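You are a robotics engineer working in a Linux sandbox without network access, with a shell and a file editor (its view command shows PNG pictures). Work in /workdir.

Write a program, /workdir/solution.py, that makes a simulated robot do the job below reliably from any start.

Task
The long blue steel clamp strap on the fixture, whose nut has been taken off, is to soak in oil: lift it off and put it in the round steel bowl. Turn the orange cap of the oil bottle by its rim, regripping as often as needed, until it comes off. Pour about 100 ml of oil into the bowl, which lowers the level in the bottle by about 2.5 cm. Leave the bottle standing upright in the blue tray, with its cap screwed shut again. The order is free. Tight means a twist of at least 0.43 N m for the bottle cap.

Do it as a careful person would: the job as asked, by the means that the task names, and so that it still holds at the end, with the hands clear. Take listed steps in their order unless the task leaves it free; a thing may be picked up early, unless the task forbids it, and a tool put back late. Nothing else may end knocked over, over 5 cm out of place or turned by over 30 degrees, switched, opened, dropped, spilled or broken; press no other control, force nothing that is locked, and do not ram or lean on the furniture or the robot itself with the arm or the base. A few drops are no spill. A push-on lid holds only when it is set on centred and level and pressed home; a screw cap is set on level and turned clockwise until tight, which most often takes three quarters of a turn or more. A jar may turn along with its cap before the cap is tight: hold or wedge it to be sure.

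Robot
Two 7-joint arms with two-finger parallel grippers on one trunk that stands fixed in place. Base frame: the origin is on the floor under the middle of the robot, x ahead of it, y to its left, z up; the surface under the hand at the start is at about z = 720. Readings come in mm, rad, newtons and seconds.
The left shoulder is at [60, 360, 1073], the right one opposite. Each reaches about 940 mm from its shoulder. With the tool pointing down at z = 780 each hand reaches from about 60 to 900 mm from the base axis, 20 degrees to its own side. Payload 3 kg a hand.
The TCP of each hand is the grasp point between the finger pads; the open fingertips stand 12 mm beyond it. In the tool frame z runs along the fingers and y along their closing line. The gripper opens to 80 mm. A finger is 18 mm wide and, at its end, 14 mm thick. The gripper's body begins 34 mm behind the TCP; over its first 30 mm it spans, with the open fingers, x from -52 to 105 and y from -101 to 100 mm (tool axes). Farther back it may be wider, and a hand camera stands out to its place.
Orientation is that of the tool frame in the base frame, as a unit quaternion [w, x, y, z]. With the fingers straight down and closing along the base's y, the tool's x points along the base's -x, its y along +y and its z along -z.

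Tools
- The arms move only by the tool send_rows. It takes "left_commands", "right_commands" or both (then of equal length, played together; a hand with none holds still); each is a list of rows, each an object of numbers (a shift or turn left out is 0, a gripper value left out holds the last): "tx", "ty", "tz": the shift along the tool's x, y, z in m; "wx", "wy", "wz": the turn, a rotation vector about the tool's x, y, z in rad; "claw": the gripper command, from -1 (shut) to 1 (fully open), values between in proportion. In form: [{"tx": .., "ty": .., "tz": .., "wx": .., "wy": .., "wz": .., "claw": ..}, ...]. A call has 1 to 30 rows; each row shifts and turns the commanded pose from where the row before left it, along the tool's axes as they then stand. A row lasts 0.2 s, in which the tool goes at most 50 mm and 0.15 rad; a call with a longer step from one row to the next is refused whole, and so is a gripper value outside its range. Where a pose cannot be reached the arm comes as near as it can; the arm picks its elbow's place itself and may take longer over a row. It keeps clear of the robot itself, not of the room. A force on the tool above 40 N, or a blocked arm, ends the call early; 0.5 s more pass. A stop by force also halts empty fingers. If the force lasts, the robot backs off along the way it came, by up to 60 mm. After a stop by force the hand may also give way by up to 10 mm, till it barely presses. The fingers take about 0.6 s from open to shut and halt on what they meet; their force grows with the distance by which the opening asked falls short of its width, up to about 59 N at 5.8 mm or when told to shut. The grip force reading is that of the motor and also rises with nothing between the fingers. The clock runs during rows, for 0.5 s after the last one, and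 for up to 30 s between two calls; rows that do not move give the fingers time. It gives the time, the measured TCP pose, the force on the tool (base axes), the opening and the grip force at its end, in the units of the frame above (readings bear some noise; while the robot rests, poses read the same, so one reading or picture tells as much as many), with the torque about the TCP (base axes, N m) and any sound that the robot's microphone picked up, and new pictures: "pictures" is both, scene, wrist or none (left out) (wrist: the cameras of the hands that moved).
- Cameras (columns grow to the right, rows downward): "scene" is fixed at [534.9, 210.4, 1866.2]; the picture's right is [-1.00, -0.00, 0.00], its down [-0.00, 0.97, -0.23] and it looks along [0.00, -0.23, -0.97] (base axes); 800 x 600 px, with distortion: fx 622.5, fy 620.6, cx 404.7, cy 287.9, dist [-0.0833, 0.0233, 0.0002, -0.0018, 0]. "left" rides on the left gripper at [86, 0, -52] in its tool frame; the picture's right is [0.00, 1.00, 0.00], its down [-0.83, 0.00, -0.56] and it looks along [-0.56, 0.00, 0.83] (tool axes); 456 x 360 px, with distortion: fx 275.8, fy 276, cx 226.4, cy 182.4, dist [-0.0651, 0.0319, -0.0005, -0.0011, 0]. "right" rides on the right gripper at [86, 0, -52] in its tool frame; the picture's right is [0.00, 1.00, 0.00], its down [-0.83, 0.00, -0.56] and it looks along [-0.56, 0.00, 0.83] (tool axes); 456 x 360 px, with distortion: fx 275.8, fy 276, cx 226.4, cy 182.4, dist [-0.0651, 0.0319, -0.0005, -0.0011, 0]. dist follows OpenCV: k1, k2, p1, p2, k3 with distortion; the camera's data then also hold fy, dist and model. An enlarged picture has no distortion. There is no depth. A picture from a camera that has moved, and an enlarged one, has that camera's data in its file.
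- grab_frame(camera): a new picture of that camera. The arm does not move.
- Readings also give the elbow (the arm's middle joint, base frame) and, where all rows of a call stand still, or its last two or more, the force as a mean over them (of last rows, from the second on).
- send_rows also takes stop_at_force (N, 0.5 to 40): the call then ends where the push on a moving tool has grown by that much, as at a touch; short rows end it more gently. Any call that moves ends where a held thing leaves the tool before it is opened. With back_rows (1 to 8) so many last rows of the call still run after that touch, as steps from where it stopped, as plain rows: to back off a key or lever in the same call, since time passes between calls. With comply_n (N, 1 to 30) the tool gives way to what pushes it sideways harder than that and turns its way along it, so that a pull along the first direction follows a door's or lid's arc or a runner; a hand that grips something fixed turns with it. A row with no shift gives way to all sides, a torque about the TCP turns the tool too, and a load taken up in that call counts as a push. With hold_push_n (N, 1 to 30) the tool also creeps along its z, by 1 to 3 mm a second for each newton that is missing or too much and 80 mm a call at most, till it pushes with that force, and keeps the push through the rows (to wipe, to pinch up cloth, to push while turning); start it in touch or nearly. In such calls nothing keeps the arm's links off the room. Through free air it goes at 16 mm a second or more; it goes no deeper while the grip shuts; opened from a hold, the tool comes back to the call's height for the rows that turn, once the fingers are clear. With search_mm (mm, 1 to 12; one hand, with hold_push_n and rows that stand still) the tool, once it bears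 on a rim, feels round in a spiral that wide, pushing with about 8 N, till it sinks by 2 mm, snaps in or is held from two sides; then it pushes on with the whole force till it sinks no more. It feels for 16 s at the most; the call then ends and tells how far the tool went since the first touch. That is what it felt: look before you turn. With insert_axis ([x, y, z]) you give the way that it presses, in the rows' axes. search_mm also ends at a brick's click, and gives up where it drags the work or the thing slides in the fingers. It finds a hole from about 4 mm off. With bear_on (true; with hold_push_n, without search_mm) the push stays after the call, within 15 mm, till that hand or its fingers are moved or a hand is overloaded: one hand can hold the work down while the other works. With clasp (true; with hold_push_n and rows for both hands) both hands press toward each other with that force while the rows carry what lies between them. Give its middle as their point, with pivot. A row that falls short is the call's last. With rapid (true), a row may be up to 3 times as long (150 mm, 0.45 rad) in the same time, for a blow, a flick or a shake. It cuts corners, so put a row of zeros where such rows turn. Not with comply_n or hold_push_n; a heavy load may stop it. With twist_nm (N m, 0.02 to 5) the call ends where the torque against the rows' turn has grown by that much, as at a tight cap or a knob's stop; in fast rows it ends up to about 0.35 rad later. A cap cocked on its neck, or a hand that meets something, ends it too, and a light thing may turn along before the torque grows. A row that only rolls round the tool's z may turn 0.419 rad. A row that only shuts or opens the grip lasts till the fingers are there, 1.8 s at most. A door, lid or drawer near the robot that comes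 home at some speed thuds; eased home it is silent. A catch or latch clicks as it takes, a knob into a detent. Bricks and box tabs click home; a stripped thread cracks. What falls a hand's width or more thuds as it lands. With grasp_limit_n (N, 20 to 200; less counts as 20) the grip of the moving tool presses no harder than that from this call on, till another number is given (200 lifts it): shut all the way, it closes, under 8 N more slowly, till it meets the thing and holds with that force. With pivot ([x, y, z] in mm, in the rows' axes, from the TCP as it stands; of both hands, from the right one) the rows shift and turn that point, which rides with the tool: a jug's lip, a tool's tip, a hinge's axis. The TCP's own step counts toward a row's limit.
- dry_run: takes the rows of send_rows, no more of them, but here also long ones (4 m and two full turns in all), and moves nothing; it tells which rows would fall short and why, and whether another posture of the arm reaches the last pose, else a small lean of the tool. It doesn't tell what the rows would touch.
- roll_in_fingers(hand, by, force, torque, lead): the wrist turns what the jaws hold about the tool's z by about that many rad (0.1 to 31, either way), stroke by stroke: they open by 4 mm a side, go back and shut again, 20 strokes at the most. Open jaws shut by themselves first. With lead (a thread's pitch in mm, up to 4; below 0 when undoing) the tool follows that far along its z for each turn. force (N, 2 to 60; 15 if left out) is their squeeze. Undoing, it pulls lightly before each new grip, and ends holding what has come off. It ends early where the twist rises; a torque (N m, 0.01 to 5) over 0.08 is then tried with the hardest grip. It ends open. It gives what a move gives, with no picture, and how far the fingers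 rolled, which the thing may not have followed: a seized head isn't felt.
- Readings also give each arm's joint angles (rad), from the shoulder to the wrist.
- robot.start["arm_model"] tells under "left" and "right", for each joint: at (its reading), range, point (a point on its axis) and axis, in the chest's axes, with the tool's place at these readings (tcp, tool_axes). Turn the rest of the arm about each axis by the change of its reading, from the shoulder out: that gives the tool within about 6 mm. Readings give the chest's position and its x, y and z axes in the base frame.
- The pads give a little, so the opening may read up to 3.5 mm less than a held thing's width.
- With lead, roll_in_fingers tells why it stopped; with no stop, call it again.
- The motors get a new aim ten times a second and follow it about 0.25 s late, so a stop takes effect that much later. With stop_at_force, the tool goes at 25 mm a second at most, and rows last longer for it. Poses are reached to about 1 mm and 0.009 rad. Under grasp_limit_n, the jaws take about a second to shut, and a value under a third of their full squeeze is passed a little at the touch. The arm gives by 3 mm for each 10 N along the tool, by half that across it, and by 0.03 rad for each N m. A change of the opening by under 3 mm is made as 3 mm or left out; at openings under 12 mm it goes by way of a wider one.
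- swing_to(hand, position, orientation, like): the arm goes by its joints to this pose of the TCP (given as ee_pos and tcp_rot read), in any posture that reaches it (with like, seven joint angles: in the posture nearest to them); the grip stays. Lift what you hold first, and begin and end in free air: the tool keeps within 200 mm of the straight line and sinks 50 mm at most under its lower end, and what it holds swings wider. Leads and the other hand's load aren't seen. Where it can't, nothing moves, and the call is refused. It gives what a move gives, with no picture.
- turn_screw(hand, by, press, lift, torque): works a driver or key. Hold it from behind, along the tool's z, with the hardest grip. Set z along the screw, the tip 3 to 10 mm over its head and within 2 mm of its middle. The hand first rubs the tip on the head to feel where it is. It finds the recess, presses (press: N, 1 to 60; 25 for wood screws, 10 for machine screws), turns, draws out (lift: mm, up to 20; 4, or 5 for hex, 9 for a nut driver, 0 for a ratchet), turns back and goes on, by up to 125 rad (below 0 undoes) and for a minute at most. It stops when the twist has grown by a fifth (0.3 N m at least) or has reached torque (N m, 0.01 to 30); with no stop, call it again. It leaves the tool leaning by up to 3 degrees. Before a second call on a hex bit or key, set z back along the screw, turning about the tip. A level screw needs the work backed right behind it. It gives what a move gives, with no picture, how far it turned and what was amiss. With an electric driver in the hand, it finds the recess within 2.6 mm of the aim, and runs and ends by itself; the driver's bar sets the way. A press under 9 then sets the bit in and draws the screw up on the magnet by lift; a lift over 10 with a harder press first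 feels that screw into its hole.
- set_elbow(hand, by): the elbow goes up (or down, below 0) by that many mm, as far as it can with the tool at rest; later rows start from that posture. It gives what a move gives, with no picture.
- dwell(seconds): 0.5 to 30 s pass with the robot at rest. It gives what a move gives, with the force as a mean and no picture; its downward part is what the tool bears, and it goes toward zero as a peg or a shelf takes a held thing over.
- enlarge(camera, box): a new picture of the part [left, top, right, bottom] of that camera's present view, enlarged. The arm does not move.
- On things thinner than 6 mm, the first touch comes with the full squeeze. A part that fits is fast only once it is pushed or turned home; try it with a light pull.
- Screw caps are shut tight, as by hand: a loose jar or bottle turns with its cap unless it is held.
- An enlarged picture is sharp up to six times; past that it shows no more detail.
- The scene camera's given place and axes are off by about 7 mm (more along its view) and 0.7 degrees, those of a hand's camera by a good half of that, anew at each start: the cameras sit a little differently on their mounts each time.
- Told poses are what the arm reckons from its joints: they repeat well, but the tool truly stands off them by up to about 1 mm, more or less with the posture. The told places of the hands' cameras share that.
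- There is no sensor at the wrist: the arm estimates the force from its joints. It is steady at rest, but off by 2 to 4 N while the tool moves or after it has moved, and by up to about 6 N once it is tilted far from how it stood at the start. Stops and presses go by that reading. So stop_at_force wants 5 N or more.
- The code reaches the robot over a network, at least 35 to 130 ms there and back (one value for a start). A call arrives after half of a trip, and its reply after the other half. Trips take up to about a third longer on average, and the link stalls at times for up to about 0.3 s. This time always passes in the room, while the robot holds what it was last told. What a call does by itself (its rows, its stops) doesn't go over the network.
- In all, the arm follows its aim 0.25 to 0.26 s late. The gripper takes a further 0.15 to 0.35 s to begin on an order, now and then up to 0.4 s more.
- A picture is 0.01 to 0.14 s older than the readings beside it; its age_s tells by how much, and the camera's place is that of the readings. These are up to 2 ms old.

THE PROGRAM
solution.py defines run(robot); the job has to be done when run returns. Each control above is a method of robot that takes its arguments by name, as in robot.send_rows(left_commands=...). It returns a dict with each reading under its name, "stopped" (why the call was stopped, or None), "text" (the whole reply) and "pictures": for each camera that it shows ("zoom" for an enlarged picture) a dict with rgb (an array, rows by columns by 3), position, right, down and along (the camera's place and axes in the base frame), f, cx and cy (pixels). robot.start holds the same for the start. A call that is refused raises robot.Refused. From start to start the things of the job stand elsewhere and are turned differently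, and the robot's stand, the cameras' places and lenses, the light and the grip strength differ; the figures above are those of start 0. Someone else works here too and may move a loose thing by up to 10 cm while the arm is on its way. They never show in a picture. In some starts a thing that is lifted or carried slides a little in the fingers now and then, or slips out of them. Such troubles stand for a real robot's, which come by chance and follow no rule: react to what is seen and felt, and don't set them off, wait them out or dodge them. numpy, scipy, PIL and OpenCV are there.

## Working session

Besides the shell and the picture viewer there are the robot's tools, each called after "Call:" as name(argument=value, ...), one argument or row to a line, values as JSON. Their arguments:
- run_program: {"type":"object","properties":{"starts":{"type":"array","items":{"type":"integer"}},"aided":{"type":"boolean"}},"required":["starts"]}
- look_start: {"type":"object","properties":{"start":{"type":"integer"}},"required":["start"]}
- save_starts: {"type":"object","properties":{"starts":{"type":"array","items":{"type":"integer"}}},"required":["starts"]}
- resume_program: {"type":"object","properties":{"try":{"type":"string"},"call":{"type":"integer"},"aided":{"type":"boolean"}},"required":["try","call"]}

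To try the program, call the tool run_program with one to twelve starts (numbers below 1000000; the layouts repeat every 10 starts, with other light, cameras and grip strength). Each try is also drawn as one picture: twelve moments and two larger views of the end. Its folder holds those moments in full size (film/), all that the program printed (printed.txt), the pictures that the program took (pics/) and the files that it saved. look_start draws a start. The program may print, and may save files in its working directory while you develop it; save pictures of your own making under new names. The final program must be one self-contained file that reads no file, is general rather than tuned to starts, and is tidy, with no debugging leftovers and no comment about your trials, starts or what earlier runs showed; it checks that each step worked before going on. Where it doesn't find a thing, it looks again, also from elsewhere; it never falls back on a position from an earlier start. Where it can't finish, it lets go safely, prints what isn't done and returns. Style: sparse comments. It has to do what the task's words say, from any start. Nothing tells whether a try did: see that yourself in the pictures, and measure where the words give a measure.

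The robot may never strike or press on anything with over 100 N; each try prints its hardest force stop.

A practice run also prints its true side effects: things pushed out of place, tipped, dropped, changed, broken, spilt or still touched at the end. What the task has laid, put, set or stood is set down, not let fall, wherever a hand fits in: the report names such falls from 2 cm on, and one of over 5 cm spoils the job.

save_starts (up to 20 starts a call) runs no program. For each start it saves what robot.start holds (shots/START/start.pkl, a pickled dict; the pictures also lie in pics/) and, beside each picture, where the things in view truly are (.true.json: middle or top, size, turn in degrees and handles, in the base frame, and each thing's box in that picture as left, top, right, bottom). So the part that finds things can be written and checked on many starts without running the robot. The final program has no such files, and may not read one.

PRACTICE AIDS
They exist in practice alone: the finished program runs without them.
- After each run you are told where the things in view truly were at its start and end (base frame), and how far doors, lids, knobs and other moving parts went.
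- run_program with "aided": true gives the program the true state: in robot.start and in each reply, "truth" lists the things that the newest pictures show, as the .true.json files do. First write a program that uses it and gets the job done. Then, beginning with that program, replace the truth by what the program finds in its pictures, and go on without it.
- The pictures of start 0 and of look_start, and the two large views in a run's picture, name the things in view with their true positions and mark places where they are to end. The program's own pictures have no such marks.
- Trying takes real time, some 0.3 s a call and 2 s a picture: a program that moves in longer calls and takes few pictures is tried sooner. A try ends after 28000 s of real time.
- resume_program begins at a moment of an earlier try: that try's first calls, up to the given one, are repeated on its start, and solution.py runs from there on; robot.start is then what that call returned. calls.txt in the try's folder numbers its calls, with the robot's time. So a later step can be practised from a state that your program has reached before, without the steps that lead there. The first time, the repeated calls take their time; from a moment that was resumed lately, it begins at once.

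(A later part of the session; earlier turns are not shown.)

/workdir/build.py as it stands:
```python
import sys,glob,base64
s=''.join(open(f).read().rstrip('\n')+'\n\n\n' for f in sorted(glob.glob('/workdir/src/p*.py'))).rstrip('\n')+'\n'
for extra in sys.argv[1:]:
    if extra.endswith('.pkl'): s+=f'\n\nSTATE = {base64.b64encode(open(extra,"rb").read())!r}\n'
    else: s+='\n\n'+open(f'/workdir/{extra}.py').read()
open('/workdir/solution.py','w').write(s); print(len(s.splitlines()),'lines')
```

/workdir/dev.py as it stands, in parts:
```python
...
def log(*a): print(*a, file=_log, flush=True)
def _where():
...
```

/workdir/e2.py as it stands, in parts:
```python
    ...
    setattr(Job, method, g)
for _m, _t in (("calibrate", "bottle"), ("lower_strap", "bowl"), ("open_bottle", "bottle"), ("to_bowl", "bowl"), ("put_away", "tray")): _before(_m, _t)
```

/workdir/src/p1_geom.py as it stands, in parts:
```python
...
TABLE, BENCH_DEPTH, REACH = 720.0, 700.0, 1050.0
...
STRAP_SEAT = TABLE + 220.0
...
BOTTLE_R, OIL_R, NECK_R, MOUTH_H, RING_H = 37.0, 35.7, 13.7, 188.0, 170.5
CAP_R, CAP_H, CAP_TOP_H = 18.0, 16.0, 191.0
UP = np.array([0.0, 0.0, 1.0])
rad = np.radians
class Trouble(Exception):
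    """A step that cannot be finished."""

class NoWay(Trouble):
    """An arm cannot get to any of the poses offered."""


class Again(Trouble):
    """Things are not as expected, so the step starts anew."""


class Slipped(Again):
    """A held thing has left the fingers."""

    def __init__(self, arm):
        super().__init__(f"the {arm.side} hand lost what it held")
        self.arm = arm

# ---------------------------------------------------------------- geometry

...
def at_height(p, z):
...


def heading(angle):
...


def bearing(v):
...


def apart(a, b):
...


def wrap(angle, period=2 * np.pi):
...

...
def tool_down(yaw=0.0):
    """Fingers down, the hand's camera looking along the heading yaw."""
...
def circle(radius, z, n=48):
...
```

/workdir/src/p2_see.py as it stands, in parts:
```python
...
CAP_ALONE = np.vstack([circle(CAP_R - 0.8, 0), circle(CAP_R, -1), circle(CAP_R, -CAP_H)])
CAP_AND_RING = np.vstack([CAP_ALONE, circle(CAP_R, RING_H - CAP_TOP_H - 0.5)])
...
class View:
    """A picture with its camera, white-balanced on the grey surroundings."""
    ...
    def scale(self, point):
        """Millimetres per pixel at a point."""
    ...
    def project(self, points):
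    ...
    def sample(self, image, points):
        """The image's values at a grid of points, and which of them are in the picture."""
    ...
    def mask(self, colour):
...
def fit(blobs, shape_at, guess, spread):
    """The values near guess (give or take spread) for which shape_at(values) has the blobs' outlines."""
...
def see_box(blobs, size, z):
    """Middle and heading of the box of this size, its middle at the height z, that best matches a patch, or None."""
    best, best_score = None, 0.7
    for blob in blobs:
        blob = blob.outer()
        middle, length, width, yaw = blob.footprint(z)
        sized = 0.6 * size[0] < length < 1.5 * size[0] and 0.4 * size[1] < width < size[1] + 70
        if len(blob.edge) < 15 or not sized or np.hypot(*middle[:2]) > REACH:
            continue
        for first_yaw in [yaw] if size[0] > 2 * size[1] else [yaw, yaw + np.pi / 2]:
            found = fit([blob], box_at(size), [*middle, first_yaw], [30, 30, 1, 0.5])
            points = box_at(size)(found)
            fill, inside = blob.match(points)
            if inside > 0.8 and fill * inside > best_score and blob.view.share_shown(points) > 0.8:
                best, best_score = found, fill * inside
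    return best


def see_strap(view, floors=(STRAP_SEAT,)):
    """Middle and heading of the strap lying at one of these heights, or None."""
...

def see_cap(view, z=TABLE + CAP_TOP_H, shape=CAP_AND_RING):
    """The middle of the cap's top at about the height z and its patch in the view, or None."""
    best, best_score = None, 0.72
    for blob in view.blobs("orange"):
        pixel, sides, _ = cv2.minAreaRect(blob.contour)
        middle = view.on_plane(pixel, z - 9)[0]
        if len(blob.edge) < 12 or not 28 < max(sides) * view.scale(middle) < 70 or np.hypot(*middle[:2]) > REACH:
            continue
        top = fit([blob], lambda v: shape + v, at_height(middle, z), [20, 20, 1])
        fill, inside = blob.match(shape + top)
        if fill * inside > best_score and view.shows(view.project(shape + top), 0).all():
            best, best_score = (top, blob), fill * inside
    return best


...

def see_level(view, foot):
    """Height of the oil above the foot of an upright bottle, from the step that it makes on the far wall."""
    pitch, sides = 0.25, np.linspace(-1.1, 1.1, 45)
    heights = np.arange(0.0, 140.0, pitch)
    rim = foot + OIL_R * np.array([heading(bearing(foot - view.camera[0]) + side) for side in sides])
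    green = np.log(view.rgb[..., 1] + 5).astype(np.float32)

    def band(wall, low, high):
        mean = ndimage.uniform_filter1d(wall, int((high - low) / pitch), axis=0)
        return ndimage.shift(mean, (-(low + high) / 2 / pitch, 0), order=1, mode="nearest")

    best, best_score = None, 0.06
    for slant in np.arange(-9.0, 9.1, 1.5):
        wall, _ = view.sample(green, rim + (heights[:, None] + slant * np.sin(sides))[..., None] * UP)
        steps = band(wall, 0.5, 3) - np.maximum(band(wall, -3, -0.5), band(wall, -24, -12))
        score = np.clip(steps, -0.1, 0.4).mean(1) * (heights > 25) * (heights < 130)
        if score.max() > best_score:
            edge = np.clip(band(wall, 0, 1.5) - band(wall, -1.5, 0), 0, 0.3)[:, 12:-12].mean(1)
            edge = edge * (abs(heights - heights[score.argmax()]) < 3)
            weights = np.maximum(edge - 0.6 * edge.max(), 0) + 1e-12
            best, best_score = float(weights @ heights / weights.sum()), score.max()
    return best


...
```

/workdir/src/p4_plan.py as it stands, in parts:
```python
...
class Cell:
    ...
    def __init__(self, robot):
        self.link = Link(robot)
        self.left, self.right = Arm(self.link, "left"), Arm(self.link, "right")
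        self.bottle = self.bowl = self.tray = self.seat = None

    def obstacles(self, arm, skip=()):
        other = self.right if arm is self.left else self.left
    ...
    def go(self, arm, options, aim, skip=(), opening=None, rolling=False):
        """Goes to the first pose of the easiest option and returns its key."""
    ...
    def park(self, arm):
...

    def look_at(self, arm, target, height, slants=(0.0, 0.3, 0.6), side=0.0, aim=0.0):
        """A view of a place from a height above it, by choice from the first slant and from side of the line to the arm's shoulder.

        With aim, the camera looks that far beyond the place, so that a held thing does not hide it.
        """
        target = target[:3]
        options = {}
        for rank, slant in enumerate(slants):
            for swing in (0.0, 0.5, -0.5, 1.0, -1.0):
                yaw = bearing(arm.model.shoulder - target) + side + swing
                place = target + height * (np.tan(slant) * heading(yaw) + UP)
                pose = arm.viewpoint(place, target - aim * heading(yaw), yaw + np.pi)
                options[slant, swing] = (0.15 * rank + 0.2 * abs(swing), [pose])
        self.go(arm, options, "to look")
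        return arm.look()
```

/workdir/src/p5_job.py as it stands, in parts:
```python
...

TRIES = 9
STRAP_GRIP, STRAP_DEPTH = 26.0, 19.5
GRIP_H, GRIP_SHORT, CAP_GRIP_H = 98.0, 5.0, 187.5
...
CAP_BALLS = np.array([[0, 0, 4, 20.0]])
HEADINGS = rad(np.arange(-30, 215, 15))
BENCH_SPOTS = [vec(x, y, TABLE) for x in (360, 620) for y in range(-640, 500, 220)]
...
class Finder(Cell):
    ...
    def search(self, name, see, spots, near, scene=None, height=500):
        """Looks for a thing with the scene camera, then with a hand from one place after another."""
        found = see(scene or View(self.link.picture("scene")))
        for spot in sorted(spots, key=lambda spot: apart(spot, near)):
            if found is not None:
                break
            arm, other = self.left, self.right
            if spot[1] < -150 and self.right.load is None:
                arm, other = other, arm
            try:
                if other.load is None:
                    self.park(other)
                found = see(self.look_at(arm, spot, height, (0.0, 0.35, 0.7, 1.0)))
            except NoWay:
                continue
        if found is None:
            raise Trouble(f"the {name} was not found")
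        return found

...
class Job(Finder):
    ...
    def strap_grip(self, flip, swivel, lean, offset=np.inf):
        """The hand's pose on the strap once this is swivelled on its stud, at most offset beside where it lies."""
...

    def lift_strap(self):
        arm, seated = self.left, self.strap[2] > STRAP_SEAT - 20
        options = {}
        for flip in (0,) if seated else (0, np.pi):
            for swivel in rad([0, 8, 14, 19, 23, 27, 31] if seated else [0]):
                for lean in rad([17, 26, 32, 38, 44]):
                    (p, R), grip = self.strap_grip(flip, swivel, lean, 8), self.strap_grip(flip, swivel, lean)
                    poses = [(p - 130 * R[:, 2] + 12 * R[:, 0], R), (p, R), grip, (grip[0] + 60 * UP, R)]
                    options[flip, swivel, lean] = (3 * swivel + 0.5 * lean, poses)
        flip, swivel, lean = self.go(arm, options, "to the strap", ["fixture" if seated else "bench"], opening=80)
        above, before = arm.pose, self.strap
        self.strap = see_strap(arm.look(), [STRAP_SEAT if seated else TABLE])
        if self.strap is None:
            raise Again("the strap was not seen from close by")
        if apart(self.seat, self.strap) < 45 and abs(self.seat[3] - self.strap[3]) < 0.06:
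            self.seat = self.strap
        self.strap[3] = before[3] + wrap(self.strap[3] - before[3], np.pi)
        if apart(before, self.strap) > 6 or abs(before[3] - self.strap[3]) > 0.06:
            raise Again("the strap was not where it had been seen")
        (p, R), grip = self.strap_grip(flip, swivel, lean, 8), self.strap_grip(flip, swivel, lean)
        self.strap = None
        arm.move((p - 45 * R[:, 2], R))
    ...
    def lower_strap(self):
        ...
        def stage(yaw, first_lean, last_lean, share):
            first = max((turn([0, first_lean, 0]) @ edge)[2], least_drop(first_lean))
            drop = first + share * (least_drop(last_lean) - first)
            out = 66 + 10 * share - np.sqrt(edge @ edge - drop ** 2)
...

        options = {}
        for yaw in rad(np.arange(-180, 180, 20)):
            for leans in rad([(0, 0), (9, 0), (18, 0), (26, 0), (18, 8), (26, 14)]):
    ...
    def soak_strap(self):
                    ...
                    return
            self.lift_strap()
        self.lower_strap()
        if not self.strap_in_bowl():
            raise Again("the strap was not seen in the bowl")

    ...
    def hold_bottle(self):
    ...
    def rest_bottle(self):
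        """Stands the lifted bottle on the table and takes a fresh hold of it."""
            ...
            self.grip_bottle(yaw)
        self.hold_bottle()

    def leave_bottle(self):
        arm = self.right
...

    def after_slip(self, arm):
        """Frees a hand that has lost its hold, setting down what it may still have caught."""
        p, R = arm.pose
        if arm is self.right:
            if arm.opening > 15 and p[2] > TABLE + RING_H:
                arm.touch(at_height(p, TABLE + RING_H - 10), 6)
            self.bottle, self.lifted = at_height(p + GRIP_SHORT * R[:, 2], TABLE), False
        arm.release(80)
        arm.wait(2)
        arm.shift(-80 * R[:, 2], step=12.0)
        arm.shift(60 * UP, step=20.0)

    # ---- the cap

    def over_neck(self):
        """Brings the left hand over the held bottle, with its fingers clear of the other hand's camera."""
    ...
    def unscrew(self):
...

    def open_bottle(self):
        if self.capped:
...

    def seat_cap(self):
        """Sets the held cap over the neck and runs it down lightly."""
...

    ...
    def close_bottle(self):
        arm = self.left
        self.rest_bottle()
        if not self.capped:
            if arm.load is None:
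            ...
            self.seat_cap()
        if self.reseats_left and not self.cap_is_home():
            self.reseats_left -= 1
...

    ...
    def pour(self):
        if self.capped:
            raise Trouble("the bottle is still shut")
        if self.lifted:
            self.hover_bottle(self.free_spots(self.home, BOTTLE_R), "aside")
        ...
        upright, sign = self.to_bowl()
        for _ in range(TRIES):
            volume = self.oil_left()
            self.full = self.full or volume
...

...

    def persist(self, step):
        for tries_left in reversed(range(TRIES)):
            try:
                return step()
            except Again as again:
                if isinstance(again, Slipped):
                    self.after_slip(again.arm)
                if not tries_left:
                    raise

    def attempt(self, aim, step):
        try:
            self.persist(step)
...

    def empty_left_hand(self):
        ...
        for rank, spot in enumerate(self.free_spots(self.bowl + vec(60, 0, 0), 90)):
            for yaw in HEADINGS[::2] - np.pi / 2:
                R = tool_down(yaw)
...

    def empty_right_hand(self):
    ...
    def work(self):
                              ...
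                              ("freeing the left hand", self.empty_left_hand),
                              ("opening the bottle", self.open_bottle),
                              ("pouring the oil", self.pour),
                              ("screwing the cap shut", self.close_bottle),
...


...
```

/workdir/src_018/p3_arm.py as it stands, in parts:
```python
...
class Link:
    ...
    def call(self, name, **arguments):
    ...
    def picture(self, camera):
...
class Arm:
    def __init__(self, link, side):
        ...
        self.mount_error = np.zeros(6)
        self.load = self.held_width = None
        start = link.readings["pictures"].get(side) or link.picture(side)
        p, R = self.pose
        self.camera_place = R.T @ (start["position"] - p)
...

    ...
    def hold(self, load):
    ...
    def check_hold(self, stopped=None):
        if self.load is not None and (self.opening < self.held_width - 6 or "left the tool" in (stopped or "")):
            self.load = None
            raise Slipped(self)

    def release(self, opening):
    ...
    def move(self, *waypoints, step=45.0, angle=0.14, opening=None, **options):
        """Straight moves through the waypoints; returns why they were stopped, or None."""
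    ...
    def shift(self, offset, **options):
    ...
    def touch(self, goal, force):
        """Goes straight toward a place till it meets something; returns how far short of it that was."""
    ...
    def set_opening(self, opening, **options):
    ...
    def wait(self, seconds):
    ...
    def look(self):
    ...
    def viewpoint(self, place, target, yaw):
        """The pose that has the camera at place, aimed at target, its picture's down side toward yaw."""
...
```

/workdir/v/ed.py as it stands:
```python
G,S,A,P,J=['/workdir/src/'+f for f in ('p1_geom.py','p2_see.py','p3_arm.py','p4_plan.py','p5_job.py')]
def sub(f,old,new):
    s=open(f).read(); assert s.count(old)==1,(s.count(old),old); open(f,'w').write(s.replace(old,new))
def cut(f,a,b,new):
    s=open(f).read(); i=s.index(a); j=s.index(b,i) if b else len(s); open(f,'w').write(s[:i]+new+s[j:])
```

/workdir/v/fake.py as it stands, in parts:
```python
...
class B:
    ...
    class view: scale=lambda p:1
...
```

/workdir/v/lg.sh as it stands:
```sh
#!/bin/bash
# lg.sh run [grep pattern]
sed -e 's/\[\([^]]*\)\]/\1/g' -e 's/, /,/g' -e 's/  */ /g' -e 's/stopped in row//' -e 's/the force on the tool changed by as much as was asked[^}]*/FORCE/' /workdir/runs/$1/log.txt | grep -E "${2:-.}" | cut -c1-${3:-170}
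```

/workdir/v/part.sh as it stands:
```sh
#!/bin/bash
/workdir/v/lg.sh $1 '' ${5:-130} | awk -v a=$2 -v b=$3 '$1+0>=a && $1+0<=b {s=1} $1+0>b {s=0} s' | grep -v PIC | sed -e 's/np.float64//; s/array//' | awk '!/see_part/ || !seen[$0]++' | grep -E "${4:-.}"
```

```bash
cd /workdir && python3 - <<'E'
import sys; sys.path.insert(0,'v')
from ed import *
cut(G,'class NoWay','# ---------------------------------------------------------------- geometry','''class Again(Trouble):
    """Things are not as expected, so the step starts anew."""


class NoWay(Again):
    """An arm cannot get to any of the poses offered."""


''')
sub(A,"        self.load = self.held_width = None\n","        self.load = self.held_width = None\n        self.slipped = False\n")
sub(A,'''            self.load = None
            raise Slipped(self)
''','''            self.load, self.slipped = None, True
            raise Again(f"the {self.side} hand lost what it held")
''')
sub(P,"        self.bottle = self.bowl = self.tray = self.seat = None\n","        self.bottle = self.bowl = self.tray = self.seat = None\n        self.retries = 0\n")
cut(P,'    def look_at',None,'''    def look_at(self, arm, target, height, slants=(0.0, 0.3, 0.6), side=0.0, aim=0.0):
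        """A view of a place from a height above it; a step that is tried again looks from elsewhere.

        The first slant is preferred, and side counts from the line to the arm's shoulder. With aim, the camera
        looks that far beyond the place, so that a held thing does not hide it.
        """
        target, (rise, best_swing) = target[:3], ((1.0, 0.0), (1.1, 0.5), (1.25, -0.5))[self.retries % 3]
        options = {}
        for rank, slant in enumerate(slants):
            for swing in (0.0, 0.5, -0.5, 1.0, -1.0):
                yaw = bearing(arm.model.shoulder - target) + side + swing
                place = target + rise * height * (np.tan(slant) * heading(yaw) + UP)
                pose = arm.viewpoint(place, target - aim * heading(yaw), yaw + np.pi)
                options[slant, swing] = (0.15 * rank + 0.2 * abs(swing - best_swing), [pose])
        self.go(arm, options, "to look")
        return arm.look()
''')
sub(S,'''def see_cap(view, z=TABLE + CAP_TOP_H, shape=CAP_AND_RING):''','''def see_cap(view, z=TABLE + CAP_TOP_H, shape=CAP_AND_RING, but_at=None):''')
sub(S,'''            continue
        top = fit([blob], lambda v: shape + v''','''            continue
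        if but_at is not None and apart(view.project(but_at), pixel) * view.scale(but_at) < 30:
            continue
        top = fit([blob], lambda v: shape + v''')
sub(S,'''def see_level(''','''def see_cap_on(view, foot):
    """Whether the cap covers the mouth of the standing bottle, seen from above."""
    orange, _ = view.sample(view.mask("orange").astype(np.float32), foot + circle(8, CAP_TOP_H)[None])
    return orange.mean() > 0.75


def see_level(''')
sub(J,"TRIES = 9","TRIES = 12")
sub(J,'''        found = see(scene or View(self.link.picture("scene")))
''','''        found = None if self.retries % 4 == 3 else see(scene or View(self.link.picture("scene")))
''')
cut(J,'        above, before = arm.pose, self.strap','        (p, R), grip = self.strap_grip(flip, swivel, lean, 8), self.strap_grip(flip, swivel, lean)\n        self.strap = None','''        above, before = arm.pose, self.strap
        if self.see_strap_again(arm.look()) and (apart(before, self.strap) > 8 or abs(before[3] - self.strap[3]) > 0.08):
            raise Again("the strap was not where it had been seen")
''')
sub(J,'''    def lift_strap(self):
''','''    def see_strap_again(self, view):
        seen = see_strap(view, [STRAP_SEAT if self.strap[2] > STRAP_SEAT - 20 else TABLE])
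        if seen is not None:
            if apart(self.seat, seen) < 60 and abs(self.seat[3] - seen[3]) < 0.08:
                self.seat = seen
            self.strap = np.r_[seen[:3], self.strap[3] + wrap(seen[3] - self.strap[3], np.pi)]
        return seen is not None

    def lift_strap(self):
''')
sub(J,'''                    return
            self.lift_strap()
''','''                    return
            if not self.see_strap_again(self.look_at(self.left, self.strap, 250, (0.3, 0.6, 0.8))):
                self.strap = None
                raise Again("the strap was not seen from close by")
            self.lift_strap()
''')
cut(J,'    def after_slip','    # ---- the cap','''    def after_slip(self, arm):
        """Frees a hand that has lost its hold, setting down what it may still have caught."""
        (p, R), arm.slipped = arm.pose, False
        if arm is self.right:
            if arm.opening > 15 and p[2] > TABLE + RING_H:
                arm.touch(at_height(p, TABLE + RING_H - 10), 6)
            self.bottle, self.lifted = at_height(p + GRIP_SHORT * R[:, 2], TABLE), False
        arm.release(80)
        arm.wait(2)
        arm.shift(-80 * R[:, 2], step=12.0)
        arm.shift(60 * UP, step=20.0)
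        if arm is self.left and not (self.capped or self.lifted):
            self.capped = see_cap_on(self.look_at(arm, self.bottle + CAP_TOP_H * UP, 200), self.bottle)

''')
cut(J,'    def open_bottle','    def seat_cap','''    def see_loose_cap(self, view):
        sight = see_cap(view, TABLE + CAP_H, CAP_ALONE, but_at=self.bottle + RING_H * UP)
        return None if sight is None else sight[0]

    def fetch_cap(self):
        """Picks the cap up from the table."""
        arm = self.left
        self.park(self.right)
        self.park(arm)
        top = self.search("cap", self.see_loose_cap, BENCH_SPOTS, self.home)
        for _ in range(2):
            options = {yaw: (0, [(top + 90 * UP, tool_down(yaw)), (top, tool_down(yaw))]) for yaw in AROUND}
            R = tool_down(self.go(arm, options, "to the cap", ["bench"], opening=56))
            top = self.see_loose_cap(arm.look())
            if top is None:
                raise Again("the cap was not seen from close by")
        arm.move((top + 35 * UP, R), step=15.0)
        if arm.touch(top - 2 * UP, 8) < 3 and abs(arm.set_opening(0, grasp_limit_n=40) - 2 * CAP_R) < 4:
            arm.hold(CAP_BALLS)
        else:
            arm.release(56)
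        arm.shift(90 * UP, step=15.0)
        self.park(arm)
        if arm.load is None:
            raise Again("the cap could not be picked up")

''')
cut(J,'        self.rest_bottle()\n        if not self.capped:','        if self.reseats_left','''        if not self.capped and arm.load is None:
            self.empty_right_hand()
            self.fetch_cap()
        self.rest_bottle()
        if not self.capped:
            self.seat_cap()
''')
sub(J,'''            raise Trouble("the bottle is still shut")
''','''            self.hold_bottle()
            self.unscrew()
''')
sub(J,'''                              ("opening the bottle", self.open_bottle),
''','')
cut(J,'    def persist','    def attempt','''    def persist(self, step):
        for self.retries in range(TRIES):
            try:
                for arm in (self.left, self.right):
                    if arm.slipped:
                        self.after_slip(arm)
                return step()
            except Again:
                if self.retries == TRIES - 1:
                    raise

''')
sub(J,"HEADINGS = rad(np.arange(-30, 215, 15))","HEADINGS, AROUND = rad(np.arange(-30, 215, 15)), rad(np.arange(-180, 180, 20))")
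sub(J,"for yaw in rad(np.arange(-180, 180, 20)):","for yaw in AROUND:")
sub(J,"for yaw in HEADINGS[::2] - np.pi / 2:","for yaw in AROUND:")
sub(J,"        for _ in range(TRIES):\n            volume","        for _ in range(8):\n            volume")
E
cat v/fake.py; sed -i 's/("open_bottle", "bottle")/("pour", "bottle")/' e2.py
```

```text
# kinematic stub: tests the planning with perfect perception
import sys,pickle,time; sys.path.insert(0,'/workdir/v')
from ut import *
g=src(); globals().update(g)
np.set_printoptions(precision=1,suppress=True,linewidth=200)
class Fake:
    class Refused(Exception): pass
    def __init__(s,L,rng=None,amp=0):
        s.start=pickle.load(open(f'/workdir/shots/{L}/start.pkl','rb')); s.r={k:v for k,v in s.start.items()}
        s.m={h:Model(s.start,h) for h in('left','right')}; th=truth(L); s.rows=0; s.calls=0; s.pics=0; s.slack=9; s.short=0
        s.strap=np.r_[th['long stop strap']['centre'],rad(-79)]
        for _ in range(1000):
            d=lambda: np.r_[rng.uniform(-amp,amp,2),0] if amp else 0
            s.bottle=at_height(th['way oil bottle']['centre'],720)+d(); s.bowl=at_height(th['rinse bowl']['centre'],801)+d()
            s.tray=np.r_[at_height(th['nut tray']['top'],735)+d(),rad(th['nut tray']['yaw'])]
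            T=block(s.tray,s.tray[3],160,110,2000)
            if not amp or (apart(s.bottle,s.bowl)>150 and T(s.bottle[None])[0]>42 and T(s.bowl[None])[0]>110 and s.bottle[0]>230 and s.bowl[0]>270 and s.tray[0]>250): break
    def pub(s,h,q):
        p,R=s.m[h].forward(q)[:2]; x,y,z,w=Rotation.from_matrix(R).as_quat()
        s.r.update({h+'_ee_pos':list(p),h+'_tcp_rot':[w,x,y,z],h+'_joint angles':list(q)})
    def send_rows(s,left_commands=None,right_commands=None,stop_at_force=None,**k):
        h='left' if left_commands else 'right'; rows=left_commands or right_commands; assert len(rows)<=30
        q=np.array(s.r[h+'_joint angles']); p,R=s.m[h].forward(q)[:2]; s.calls+=1; stopped=None
        for r in rows:
            t=np.array([r.get(k,0) for k in('tx','ty','tz')])*1000; w=np.array([r.get(k,0) for k in('wx','wy','wz')])
            assert np.linalg.norm(t)<=50 and np.linalg.norm(w)<=.15
            p=p+R@t; R=R@turn(w); s.rows+=1
            if stop_at_force and h=='right' and t[0]<-.5 and p[2]<720+98+(4 if apart(p,s.tray)<20 else 0): stopped='force'; break
            n=s.m[h].solve((p,R),q)
            if n is None: s.short+=1; print('   SHORT',h,p,q)
            else: q=n; s.slack=min(s.slack,s.m[h].slack(q))
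            if 'claw' in r: s.r[h+'_opening']=(r['claw']+1)*40 if r['claw']>-1 else (73 if h=='right' else 37)
        s.pub(h,q); return dict(s.r,stopped=stopped)
    def dwell(s,seconds): return dict(s.r,stopped=None)
    def grab_frame(s,camera): s.pics+=1; return {'pictures':{camera:None}}
    def roll_in_fingers(s,hand,by,**k):
        s.r['left_opening']=35 if by<0 else 52; s.q_roll=s.r['left_joint angles']
        return dict(s.r,stopped='come off' if by<0 else 'twist',**{'fingers rolled':0})
class B:
    def gaps(s,p): return np.zeros(3)
    class view: scale=lambda p:1
def test(L,rng=None,amp=0,verbose=False):
    f=Fake(L,rng,amp); lev=iter([87,87,70,70,62,62,62])
    g.update(View=lambda *a:'v',see_cap=lambda v,*a,**k:(f.bottle+191*UP,B()),see_bowl=lambda *a,**k:f.bowl,rate_bowl=lambda *a:(f.bowl,.8),see_ring=lambda v,near,*a:near,see_tray=lambda *a,**k:f.tray,see_strap=lambda *a,**k:f.strap.copy(),
      calibrate=lambda *a:f.bottle+191*UP,see_part=lambda v,sh,guess,*a,**k:guess,see_level=lambda *a:next(lev),see_held_ring=lambda *a:None,see_cap_gap=lambda *a:2)
    g['Job'].strap_in_bowl=lambda s:s.look_at(s.left,s.bowl,280); g['Job'].bottle_in_tray=lambda s:s.look_at(s.right,at_height(s.tray,820),330)
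    job=g['Job'](f); log=[]; choose=job.choose
    def ch(arm,options,skip=()):
        t=time.time(); c=choose(arm,options,skip); fr=sys._getframe(2).f_code.co_name
        if c:
            key=c; c=(c[1],options[c[0]][1])
            qs=arm.model.follow(arm.joints,c[0]); s1=job.strain(arm,qs,job.obstacles(arm),arm.load); s2=job.strain(arm,arm.model.follow(qs[-1],c[1][1:]),job.obstacles(arm,skip),None if 'load' in skip else arm.load) if len(c[1])>1 else 0
            R=c[1][0][1]
            if fr in ('lower_strap','lift_strap') and not amp: log.append(str(np.degrees(key[0]).round()))
            if fr=='to_bowl': log.append('pour %.0f/%d cost %.2f'%(np.degrees(key[0][0]),key[0][1],options[key[0]][0]))
            if verbose or max(s1,s2)>.7: log.append('%s:%s %.2f/%.2f az%.0f el%.0f'%(arm.side[0],fr,s1,s2,np.degrees(bearing(R[:,2] if R[2,2]>-.99 else -R[:,0])),np.degrees(np.arcsin(np.clip(R[2,2],-1,1)))))
        else: log.append(f'{arm.side[0]}:{fr} NONE')
        return c and key
    job.choose=ch; t=time.time()
    try: job.work(); res='ok'
    except g['Trouble'] as e: res='FAIL '+str(e)
    print(L,res,'bot',f.bottle[:2],'bowl',f.bowl[:2],'tray',f.tray[:2],f'calls {f.calls} rows {f.rows} pics {f.pics} slack {f.slack:.2f} {time.time()-t:.0f}s','|',' ; '.join(log),flush=True)
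if __name__=='__main__':
    from multiprocessing import Pool
    amp=float(sys.argv[1]); n=int(sys.argv[2]); vb=len(sys.argv)>3
    def one(i): test(i%10,np.random.default_rng(i),amp,vb)
    with Pool(2) as P: P.map(one,range(n) if not vb else map(int,sys.argv[3:]),1)
```

```bash
cd /workdir && sed -i 's/def ch(arm,options,skip=()):/def ch(arm,options,skip=(),rolling=False):/; s/c=choose(arm,options,skip)/c=choose(arm,options,skip,rolling)/' v/fake.py && timeout 550 python3 v/fake.py 0 10 2>&1 | cut -c1-200; cat > e3.py <<'E'
import random
_send, _done = Arm.send, []
def _dropping(self, rows, **k):
    w = _where()
    if not _done and self.load is not None and w.endswith("lower_strap>go"):
        _done.append(1)
        n = max(1, int(min(len(rows), 24) * random.uniform(0.2, 0.95)))
        rows = rows[:n + 4]
        rows[n - 1]["claw"] = 0.3
        self.link.call("send_rows", left_commands=rows)
        log("!! DROPPED at", self.pose[0])
        return _send(self, [{"claw": -1}])
    return _send(self, rows, **k)
Arm.send = _dropping
def run(robot):
    job = Job(robot)
    job.attempt("survey", job.survey)
    job.attempt("strap", job.soak_strap)
    job.attempt("free", job.empty_left_hand)
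    job.park(job.left)
E
python3 build.py dev e3
```

```text
0 ok bot [404. -33.] bowl [426. 147.] tray [ 340. -175.] calls 79 rows 741 pics 42 slack 0.21 12s | [ 0.  0. 26.] ; [-60.   0.   0.] ; pour 105/-1 cost 0.00
1 ok bot [308. -84.] bowl [302. 174.] tray [ 304. -245.] calls 79 rows 750 pics 42 slack 0.20 15s | [ 0.  0. 26.] ; [-40.  18.   8.] ; pour 105/-1 cost 0.05
2 ok bot [421.  41.] bowl [482. 356.] tray [ 394. -267.] calls 78 rows 766 pics 42 slack 0.21 13s | [ 0. 19. 44.] ; [0. 0. 0.] ; pour 90/1 cost 0.00
3 ok bot [ 366. -226.] bowl [311.   8.] tray [ 361. -627.] calls 79 rows 769 pics 42 slack 0.18 11s | [ 0.  0. 32.] ; [-40.   0.   0.] ; pour 90/-1 cost 0.00
4 ok bot [253.  98.] bowl [461. 163.] tray [ 411. -406.] calls 79 rows 787 pics 42 slack 0.10 13s | [ 0.  0. 32.] ; [-60.   0.   0.] ; pour 105/-1 cost 0.00
5 ok bot [346. -95.] bowl [388. 211.] tray [ 407. -336.] calls 78 rows 764 pics 42 slack 0.10 12s | [ 0.  0. 38.] ; [-20.   0.   0.] ; l:lower_strap 0.25/0.77 az-20 el-90 ; pour 105/-1 cost 0.00
6 ok bot [ 299. -250.] bowl [343.  35.] tray [ 287. -673.] calls 78 rows 783 pics 42 slack 0.21 12s | [ 0.  0. 26.] ; [-20.   0.   0.] ; pour 105/-1 cost 0.00
7 ok bot [ 457. -127.] bowl [382. 255.] tray [ 396. -382.] calls 78 rows 763 pics 42 slack 0.07 12s | [ 0.  0. 38.] ; [20.  9.  0.] ; l:lower_strap 0.18/0.86 az-160 el-81 ; pour 90/1 cost 0.00
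9 ok bot [ 321. -121.] bowl [322. 109.] tray [ 351. -352.] calls 79 rows 769 pics 42 slack 0.11 13s | [ 0.  0. 26.] ; [-40.   0.   0.] ; l:lower_strap 0.17/0.73 az-40 el-90 ; pour 135/-1 cost 0.00
   SHORT left [322.8 256.9 803.2] [ 0.3  0.2 -0.   3.  -0.5  0.   0.1]
8 ok bot [249. -17.] bowl [307. 270.] tray [ 280. -254.] calls 79 rows 789 pics 42 slack 0.00 14s | [ 0.  0. 32.] ; [-40.  26.   0.] ; l:lower_strap 0.18/1.03 az140 el-64 ; pour 120/-1 cost 0.00
1591 lines
```

Call:
run_program(
  starts=[60,61,62,63,64,65,66,67,68,69],
  aided=true,
)

```text
start 60: the program ran to its end; ended at 132 s after 71 calls; force stops 0; side effects: strap fl was dropped, not set down; long stop strap was let fall 26 cm into its place; picture: runs/022_start60/film.png
truly, at the start (base frame, mm): long stop strap middle [839.0, 120.0, 950.0], turned -79.0 degrees; rinse bowl middle [426.0, 147.0, 760.0], turned 173.0 degrees; way oil bottle middle [404.0, -33.0, 814.0], turned 90.0 degrees; nut tray top [340.0, -175.0, 724.0], turned -34.0 degrees; bottle cap middle [404.0, -33.0, 903.0], turned 90.0 degrees; front left clamp stud middle [845.0, 88.0, 948.0], turned -79.0 degrees; spanner middle [503.0, -150.0, 725.0], turned -78.0 degrees
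truly, at the end (base frame, mm): long stop strap middle [587.0, 104.0, 739.0], turned 155.0 degrees; rinse bowl middle [411.0, 155.0, 760.0], turned 178.0 degrees; way oil bottle middle [404.0, -33.0, 814.0], turned 90.0 degrees; nut tray top [340.0, -175.0, 724.0], turned -34.0 degrees; touch probe middle [670.0, -780.0, 840.0], turned -90.0 degrees
Not done: strap, as the strap was not found.

start 61: the program ran to its end; ended at 159 s after 78 calls; force stops 0; side effects: rinse tub tipped; rinse tub was pushed out of place; strap fl was dropped, not set down; long stop strap was let fall 24 cm into its place; picture: runs/022_start61/film.png
truly, at the start (base frame, mm): long stop strap middle [839.0, 120.0, 950.0], turned -79.0 degrees; rinse bowl middle [302.0, 174.0, 760.0], turned 22.0 degrees; way oil bottle middle [308.0, -84.0, 814.0], turned 53.0 degrees; nut tray top [304.0, -245.0, 724.0], turned -86.0 degrees; front right flange nut middle [942.0, -403.0, 971.0], turned -79.0 degrees; front right clamp stud middle [942.0, -403.0, 956.0], turned -79.0 degrees; front left clamp stud middle [845.0, 88.0, 948.0], turned -79.0 degrees; tyre mould segment middle [1019.0, -132.0, 1006.0], turned -79.0 degrees
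truly, at the end (base frame, mm): long stop strap middle [422.0, 131.0, 737.0], turned 132.0 degrees; rinse bowl middle [373.0, 172.0, 814.0], turned 35.0 degrees; way oil bottle middle [308.0, -84.0, 814.0], turned 53.0 degrees; nut tray top [304.0, -245.0, 724.0], turned -86.0 degrees; touch probe middle [670.0, -780.0, 840.0], turned -90.0 degrees
Not done: strap, as the strap was not found.

start 62: the program ran to its end; ended at 183 s after 79 calls; force stops 0; side effects: rinse tub was pushed out of place; picture: runs/022_start62/film.png
truly, at the start (base frame, mm): long stop strap middle [939.0, 270.0, 950.0], turned -79.0 degrees; rinse bowl middle [482.0, 356.0, 760.0], turned 121.0 degrees; way oil bottle middle [421.0, 41.0, 814.0], turned -163.0 degrees; nut tray top [394.0, -267.0, 724.0], turned 155.0 degrees; bottle cap middle [421.0, 41.0, 903.0], turned -163.0 degrees
truly, at the end (base frame, mm): long stop strap middle [381.0, 408.0, 734.0], turned 0.0 degrees; rinse bowl middle [385.0, 409.0, 760.0], turned 121.0 degrees; way oil bottle middle [421.0, 41.0, 814.0], turned -163.0 degrees; nut tray top [394.0, -267.0, 724.0], turned 155.0 degrees

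start 63: the program ran to its end; ended at 206 s after 100 calls; force stops 0; side effects: strap fl was dropped, not set down; long stop strap was let fall 26 cm into its place; picture: runs/022_start63/film.png
truly, at the start (base frame, mm): long stop strap middle [839.0, 20.0, 950.0], turned -79.0 degrees; rinse bowl middle [311.0, 8.0, 760.0], turned 173.0 degrees; way oil bottle middle [366.0, -226.0, 814.0], turned 68.0 degrees; nut tray top [361.0, -627.0, 724.0], turned 176.0 degrees; bottle cap middle [366.0, -226.0, 903.0], turned 68.0 degrees; front left clamp stud middle [845.0, -12.0, 948.0], turned -79.0 degrees
truly, at the end (base frame, mm): long stop strap middle [422.0, 56.0, 739.0], turned -70.0 degrees; rinse bowl middle [269.0, -7.0, 760.0], turned 159.0 degrees; way oil bottle middle [366.0, -226.0, 814.0], turned 68.0 degrees; nut tray top [361.0, -627.0, 724.0], turned 176.0 degrees; hardware tray middle [361.0, -627.0, 735.0], turned 176.0 degrees; spanner middle [560.0, -355.0, 725.0], turned -78.0 degrees; bottle cap middle [366.0, -226.0, 903.0], turned 68.0 degrees
Not done: strap, as the strap was not found.

start 64: the program ran to its end; ended at 133 s after 71 calls; force stops 0; side effects: rinse tub tipped; rinse tub was pushed out of place; strap fl was dropped, not set down; long stop strap was let fall 26 cm into its place; picture: runs/022_start64/film.png
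truly, at the start (base frame, mm): long stop strap middle [839.0, 120.0, 950.0], turned -79.0 degrees; rinse bowl middle [461.0, 163.0, 760.0], turned 71.0 degrees; way oil bottle middle [253.0, 98.0, 814.0], turned -133.0 degrees; nut tray top [411.0, -406.0, 724.0], turned 108.0 degrees; front left clamp stud middle [845.0, 88.0, 948.0], turned -79.0 degrees; front left flange nut middle [700.0, 350.0, 729.0], turned -90.0 degrees; ball-nose milling tool middle [675.0, 154.0, 750.0], turned 8.0 degrees; chip brush middle [557.0, -170.0, 728.0], turned -98.0 degrees; bottle cap middle [253.0, 98.0, 903.0], turned -133.0 degrees
truly, at the end (base frame, mm): long stop strap middle [508.0, 206.0, 730.0], turned -180.0 degrees; rinse bowl middle [462.0, 194.0, 770.0], turned 104.0 degrees; way oil bottle middle [253.0, 98.0, 814.0], turned -133.0 degrees; nut tray top [411.0, -406.0, 724.0], turned 108.0 degrees; hardware tray middle [411.0, -406.0, 735.0], turned 108.0 degrees
Not done: strap, as the strap was not found.

start 65: the program ran to its end; ended at 148 s after 73 calls; force stops 0; side effects: strap fl was dropped, not set down; long stop strap was let fall 26 cm into its place; picture: runs/022_start65/film.png
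truly, at the start (base frame, mm): long stop strap middle [839.0, 20.0, 950.0], turned -79.0 degrees; rinse bowl middle [388.0, 211.0, 760.0], turned 25.0 degrees; way oil bottle middle [346.0, -95.0, 814.0], turned 155.0 degrees; nut tray top [407.0, -336.0, 724.0], turned 22.0 degrees; bottle cap middle [346.0, -95.0, 903.0], turned 155.0 degrees; hardware tray middle [407.0, -336.0, 735.0], turned 22.0 degrees; spanner middle [560.0, -180.0, 725.0], turned -78.0 degrees
truly, at the end (base frame, mm): long stop strap middle [516.0, 136.0, 739.0], turned -105.0 degrees; rinse bowl middle [388.0, 211.0, 760.0], turned 25.0 degrees; way oil bottle middle [346.0, -95.0, 814.0], turned 155.0 degrees; nut tray top [407.0, -336.0, 724.0], turned 22.0 degrees; touch probe middle [670.0, -880.0, 840.0], turned -90.0 degrees; hardware tray middle [407.0, -336.0, 735.0], turned 22.0 degrees
Not done: strap, as the strap was not found.

start 66: the program ran to its end; ended at 142 s after 64 calls; force stops 0; side effects: none; picture: runs/022_start66/film.png
truly, at the start (base frame, mm): long stop strap middle [839.0, 70.0, 950.0], turned -79.0 degrees; rinse bowl middle [343.0, 35.0, 760.0], turned -146.0 degrees; way oil bottle middle [299.0, -250.0, 814.0], turned 143.0 degrees; nut tray top [287.0, -673.0, 724.0], turned 154.0 degrees; front left clamp stud middle [845.0, 38.0, 948.0], turned -79.0 degrees; bottle cap middle [299.0, -250.0, 903.0], turned 143.0 degrees
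truly, at the end (base frame, mm): long stop strap middle [339.0, 37.0, 734.0], turned 140.0 degrees; rinse bowl middle [342.0, 36.0, 760.0], turned -146.0 degrees; way oil bottle middle [299.0, -250.0, 814.0], turned 143.0 degrees; nut tray top [287.0, -673.0, 724.0], turned 154.0 degrees; bottle cap middle [299.0, -250.0, 903.0], turned 143.0 degrees; hardware tray middle [287.0, -673.0, 735.0], turned 154.0 degrees

start 67: the program ran to its end; ended at 136 s after 58 calls; force stops 0; side effects: none; picture: runs/022_start67/film.png
truly, at the start (base frame, mm): long stop strap middle [839.0, 20.0, 950.0], turned -79.0 degrees; rinse bowl middle [382.0, 255.0, 760.0], turned -148.0 degrees; way oil bottle middle [457.0, -127.0, 814.0], turned -11.0 degrees; nut tray top [396.0, -382.0, 724.0], turned 158.0 degrees; bottle cap middle [457.0, -127.0, 903.0], turned -11.0 degrees
truly, at the end (base frame, mm): long stop strap middle [379.0, 252.0, 734.0], turned 20.0 degrees; rinse bowl middle [382.0, 255.0, 760.0], turned -148.0 degrees; way oil bottle middle [457.0, -127.0, 814.0], turned -11.0 degrees; nut tray top [396.0, -382.0, 724.0], turned 158.0 degrees

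start 68: the program ran to its end; ended at 163 s after 72 calls; force stops 0; side effects: none; picture: runs/022_start68/film.png
truly, at the start (base frame, mm): long stop strap middle [839.0, 70.0, 950.0], turned -79.0 degrees; rinse bowl middle [307.0, 270.0, 760.0], turned -19.0 degrees; way oil bottle middle [249.0, -17.0, 814.0], turned -162.0 degrees; nut tray top [280.0, -254.0, 724.0], turned 179.0 degrees; front left clamp stud middle [845.0, 38.0, 948.0], turned -79.0 degrees; chip brush middle [566.0, -220.0, 728.0], turned -98.0 degrees
truly, at the end (base frame, mm): long stop strap middle [306.0, 271.0, 734.0], turned -60.0 degrees; rinse bowl middle [307.0, 270.0, 760.0], turned -19.0 degrees; way oil bottle middle [249.0, -17.0, 814.0], turned -162.0 degrees; nut tray top [280.0, -254.0, 724.0], turned 179.0 degrees

start 69: the program ran to its end; ended at 126 s after 57 calls; force stops 0; side effects: none; picture: runs/022_start69/film.png
truly, at the start (base frame, mm): long stop strap middle [839.0, 120.0, 950.0], turned -79.0 degrees; rinse bowl middle [322.0, 109.0, 760.0], turned 170.0 degrees; way oil bottle middle [321.0, -121.0, 814.0], turned 31.0 degrees; nut tray top [351.0, -352.0, 724.0], turned -140.0 degrees; bottle cap middle [321.0, -121.0, 903.0], turned 31.0 degrees; front left clamp stud middle [845.0, 88.0, 948.0], turned -79.0 degrees; ball-nose milling tool middle [675.0, 154.0, 750.0], turned 8.0 degrees
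truly, at the end (base frame, mm): long stop strap middle [319.0, 108.0, 734.0], turned 180.0 degrees; rinse bowl middle [322.0, 108.0, 760.0], turned 170.0 degrees; way oil bottle middle [321.0, -121.0, 814.0], turned 31.0 degrees; nut tray top [351.0, -352.0, 724.0], turned -140.0 degrees
```

```bash
cd /workdir; for s in 62 66 68 63; do echo == $s; v/lg.sh 022_start$s '!!|TRUE (bowl|strap)|see_strap' 110 | awk '/DROPPED/{s=1} s' | head -32; done
```

```text
== 62
!! DROPPED at 676. 316.1 1031.2
!! 30 Again the left hand lost what it held
 see_strap 541.8 191.3 729.9 -60. 
 see_strap 540.4 203.1 729.5 -60. 
 see_strap 540.6 201.8 729.1 -60.1
 TRUE strap 545,198,730 -45.0 180
!! 45 Again the left hand lost what it held
 see_strap 546.3 186.9 729.9 -45.2
 see_strap 544.6 199.6 729.6 -44.6
 see_strap 545.4 198.3 729. -44.9
 TRUE strap 545,198,787 -45.0 180
 TRUE strap 545,199,807 -45.0 180
 TRUE strap 481,357,899 0.0 154
!! 63 Again the bowl was not where it had been seen
 TRUE strap 354,574,1130 0.0 154
 TRUE strap 375,465,1125 18.0 171
 TRUE strap 375,232,1122 -22.0 176
 TRUE strap 393,411,885 0.0 156
 TRUE strap 388,408,839 0.0 156
 TRUE strap 388,408,765 0.0 156
 TRUE strap 379,407,754 0.0 165
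 TRUE strap 381,408,734 0.0 180
 see_strap_in True
== 66
!! DROPPED at 494.4 41.8 1014.3
!! 30 Again the left hand lost what it held
 see_strap None
 see_strap None
 see_strap None
 see_strap 518.4 75.4 729.8 -128.5
 see_strap 519.7 74.9 729.6 -128.3
 see_strap 520.1 75.8 729.1 -128. 
 TRUE strap 520,76,786 -128.0 0
 TRUE strap 520,76,806 -128.0 0
 TRUE strap 347,30,897 140.0 17
 TRUE strap 348,30,887 139.0 17
 TRUE strap 344,34,842 139.0 17
 TRUE strap 344,34,756 140.0 16
 TRUE strap 338,38,754 140.0 15
 TRUE strap 339,37,734 140.0 0
 see_strap_in True
== 68
!! DROPPED at 522.6 178.5 1008.8
!! 45 Again the left hand lost what it held
 see_strap 540.6 170.6 729.9 -99.1
 see_strap 535.7 160.1 729.7 -98. 
 see_strap 534.7 161.8 729.8 -98.1
 TRUE strap 535,161,787 -99.0 0
 TRUE strap 535,162,807 -99.0 0
 TRUE strap 305,273,910 -60.0 9
 TRUE strap 305,274,866 -60.0 9
 TRUE strap 304,274,781 -60.0 9
 TRUE strap 305,272,768 -60.0 17
 TRUE strap 305,272,751 -60.0 13
 TRUE strap 306,271,734 -60.0 0
 see_strap_in True
== 63
!! DROPPED at 433.1 6.3 1019.4
!! 30 Again the left hand lost what it held
 see_strap None
 see_strap None
 see_strap None
 see_strap 420.5 60.7 730.1 -71.4
 see_strap None
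!! 44 Again the strap was not seen from close by
 see_strap None
 see_strap None
 see_strap None
 see_strap None
 see_strap None
 see_strap 417.3 52.6 729.8 -69.6
 see_strap None
!! 60 Again the strap was not seen from close by
 see_strap None
 see_strap None
 see_strap None
 see_strap None
 see_strap None
 see_strap None
 see_strap None
 see_strap None
 see_strap None
 see_strap None
 see_strap None
 see_strap None
 see_strap None
 see_strap None
 see_strap None
!! 100 Trouble the strap was not found
```

```bash
cd /workdir && v/part.sh 022_start62 38 66 . 140 | sed 's/soak_strap>//'; v/part.sh 022_start68 22 46 . 120| sed 's/soak_strap>//'
```

```text
 see_strap 540.4 203.1 729.5 -60. 
39 83 lift_strap>go send l 577.0,140.7,861.1 o 80.1 F 0,-1,1 
 see_strap 540.6 201.8 729.1 -60.1
41 85 lift_strap send l 563.9,162.5,779.9 o 80.1 F -1,-2,1 
42 88 lift_strap send l 553.3,180.4,738.7 o 80.1 F 1,0,0 
43 89 lift_strap send l 553.8,179.0,738.3 o 80.1 F 0,-1,1 
44 90 lift_strap send l 554.0,178.5,738.1 o 37.8 F -2,-2,1 
45 93 lift_strap send l 554.5,179.3,794.5 o 0.0 F -1,-2,1 {'stopped': ' 13 (left hand): the held thing left the tool; the command
 TRUE strap 545,198,730 -45.0 180
!! 45 Again the left hand lost what it held
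46 95 after_slip send l 554.6,179.3,794.6 o 80.1 F -1,-2,1 
47 97 after_slip dwel r 371.1,-575.1,1148.1 o 80.1 F -1,0,0 
48 100 after_slip send l 572.0,149.0,866.5 o 80.1 F 0,-1,0 
49 101 after_slip send l 572.7,149.0,926.7 o 80.1 F 0,0,0 
50 105 park>go send l 373.3,573.9,1150.3 o 80.1 F 1,-2,0 
 see_strap 546.3 186.9 729.9 -45.2
52 109 look_at>go send l 529.6,209.0,969.1 o 80.1 F -1,-1,2 
 see_strap 544.6 199.6 729.6 -44.6
54 112 lift_strap>go send l 596.1,149.4,861.2 o 80.1 F -1,-1,0 
 see_strap 545.4 198.3 729. -44.9
56 114 lift_strap send l 578.0,165.9,779.4 o 80.1 F 0,-2,0 
57 117 lift_strap send l 563.5,180.1,738.0 o 80.1 F 0,-2,1 
58 118 lift_strap send l 563.6,180.0,738.2 o 80.1 F 0,-2,1 
59 119 lift_strap send l 563.4,180.0,738.1 o 37.8 F -2,-1,2 
60 122 lift_strap send l 564.4,180.0,794.6 o 37.8 F 1,-1,-9 
 TRUE strap 545,198,787 -45.0 180
61 124 lift_strap send l 564.0,180.7,815.3 o 37.8 F 0,-2,-9 
 TRUE strap 545,199,807 -45.0 180
62 138 lower_strap>go send l 501.0,357.1,917.4 o 37.8 F 0,-1,-7 
 TRUE strap 481,357,899 0.0 154
 rate_bowl ((384.,408.,801.),(0.25))
!! 63 Again the bowl was not where it had been seen
64 143 park>go send l 373.8,574.0,1148.4 o 37.8 F 2,1,-8 
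 TRUE strap 354,574,1130 0.0 154
65 146 find_bowl>search>look_at>go send l 400.3,474.2,1128.7 o 37.8 F -1,0,-8 
 TRUE strap 375,465,1125 18.0 171
 rate_bowl ((384.,412.,801.),(0.42))
 see_strap 839.8 69.8 949.6 -78.2
23 43 lift_strap send l 830.2,118.0,997.2 o 80.2 F 0,1,2 
24 46 lift_strap send l 833.8,95.0,959.9 o 80.2 F 1,0,3 
25 47 lift_strap send l 834.9,95.2,958.2 o 80.2 F 2,0,3 
26 48 lift_strap send l 834.6,95.3,958.5 o 38.0 F 2,0,4 
27 50 lift_strap send l 835.1,94.9,990.8 o 27.7 F 1,0,2 {'stopped': ' 8 (left hand): the held thing left the 
 TRUE stud 848,38,948 -76.0 0
!! 27 Again the left hand lost what it held
28 52 after_slip send l 835.0,94.9,990.7 o 79.4 F 1,-1,2 
29 54 after_slip dwel r 373.0,-574.3,1150.1 o 80.2 F 0,0,0 
30 56 after_slip send l 826.5,137.8,1058.6 o 79.4 F 1,0,2 
31 58 after_slip send l 825.8,137.0,1117.9 o 79.4 F 1,-1,2 
32 62 park>go send l 374.5,574.9,1149.2 o 79.4 F -1,-2,0 
 see_strap 843.9 76.6 950. -76.1
34 66 look_at>go send l 748.8,111.1,1171.6 o 79.4 F -1,1,-1 
 see_strap 838.5 68.7 949.7 -74.8
36 72 lift_strap>go send l 813.2,162.1,1069.5 o 79.4 F 0,0,2 
 see_strap 838.8 71. 949.6 -74.3
38 73 lift_strap send l 824.9,122.6,994.7 o 79.4 F 2,0,1 
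39 77 lift_strap send l 831.5,96.5,958.6 o 79.4 F 1,-1,2 
40 77 lift_strap send l 831.2,96.4,959.2 o 79.4 F 1,-1,3 
41 79 lift_strap send l 831.8,95.3,959.6 o 38.0 F 2,0,2 
42 82 lift_strap send l 832.2,95.5,1015.8 o 38.0 F 2,-1,-7 
 TRUE strap 839,71,1007 -74.0 0
43 84 lift_strap send l 774.5,80.0,1036.5 o 37.6 F 1,-1,-5 
 TRUE strap 781,55,1027 -74.0 0
44 95 lower_strap>go send l 522.6,178.5,1008.8 o 51.7 F 0,2,0 {'heard': 'thud'} 
 TRUE strap 535,161,730 -99.0 0
!! DROPPED at 522.6 178.5 1008.8
45 96 lower_strap>go send l 522.7,178.3,1008.7 o 0.0 F 1,2,0 
!! 45 Again the left hand lost what it held
46 98 after_slip send l 522.7,178.3,1008.7 o 79.4 F 1,2,0 
```

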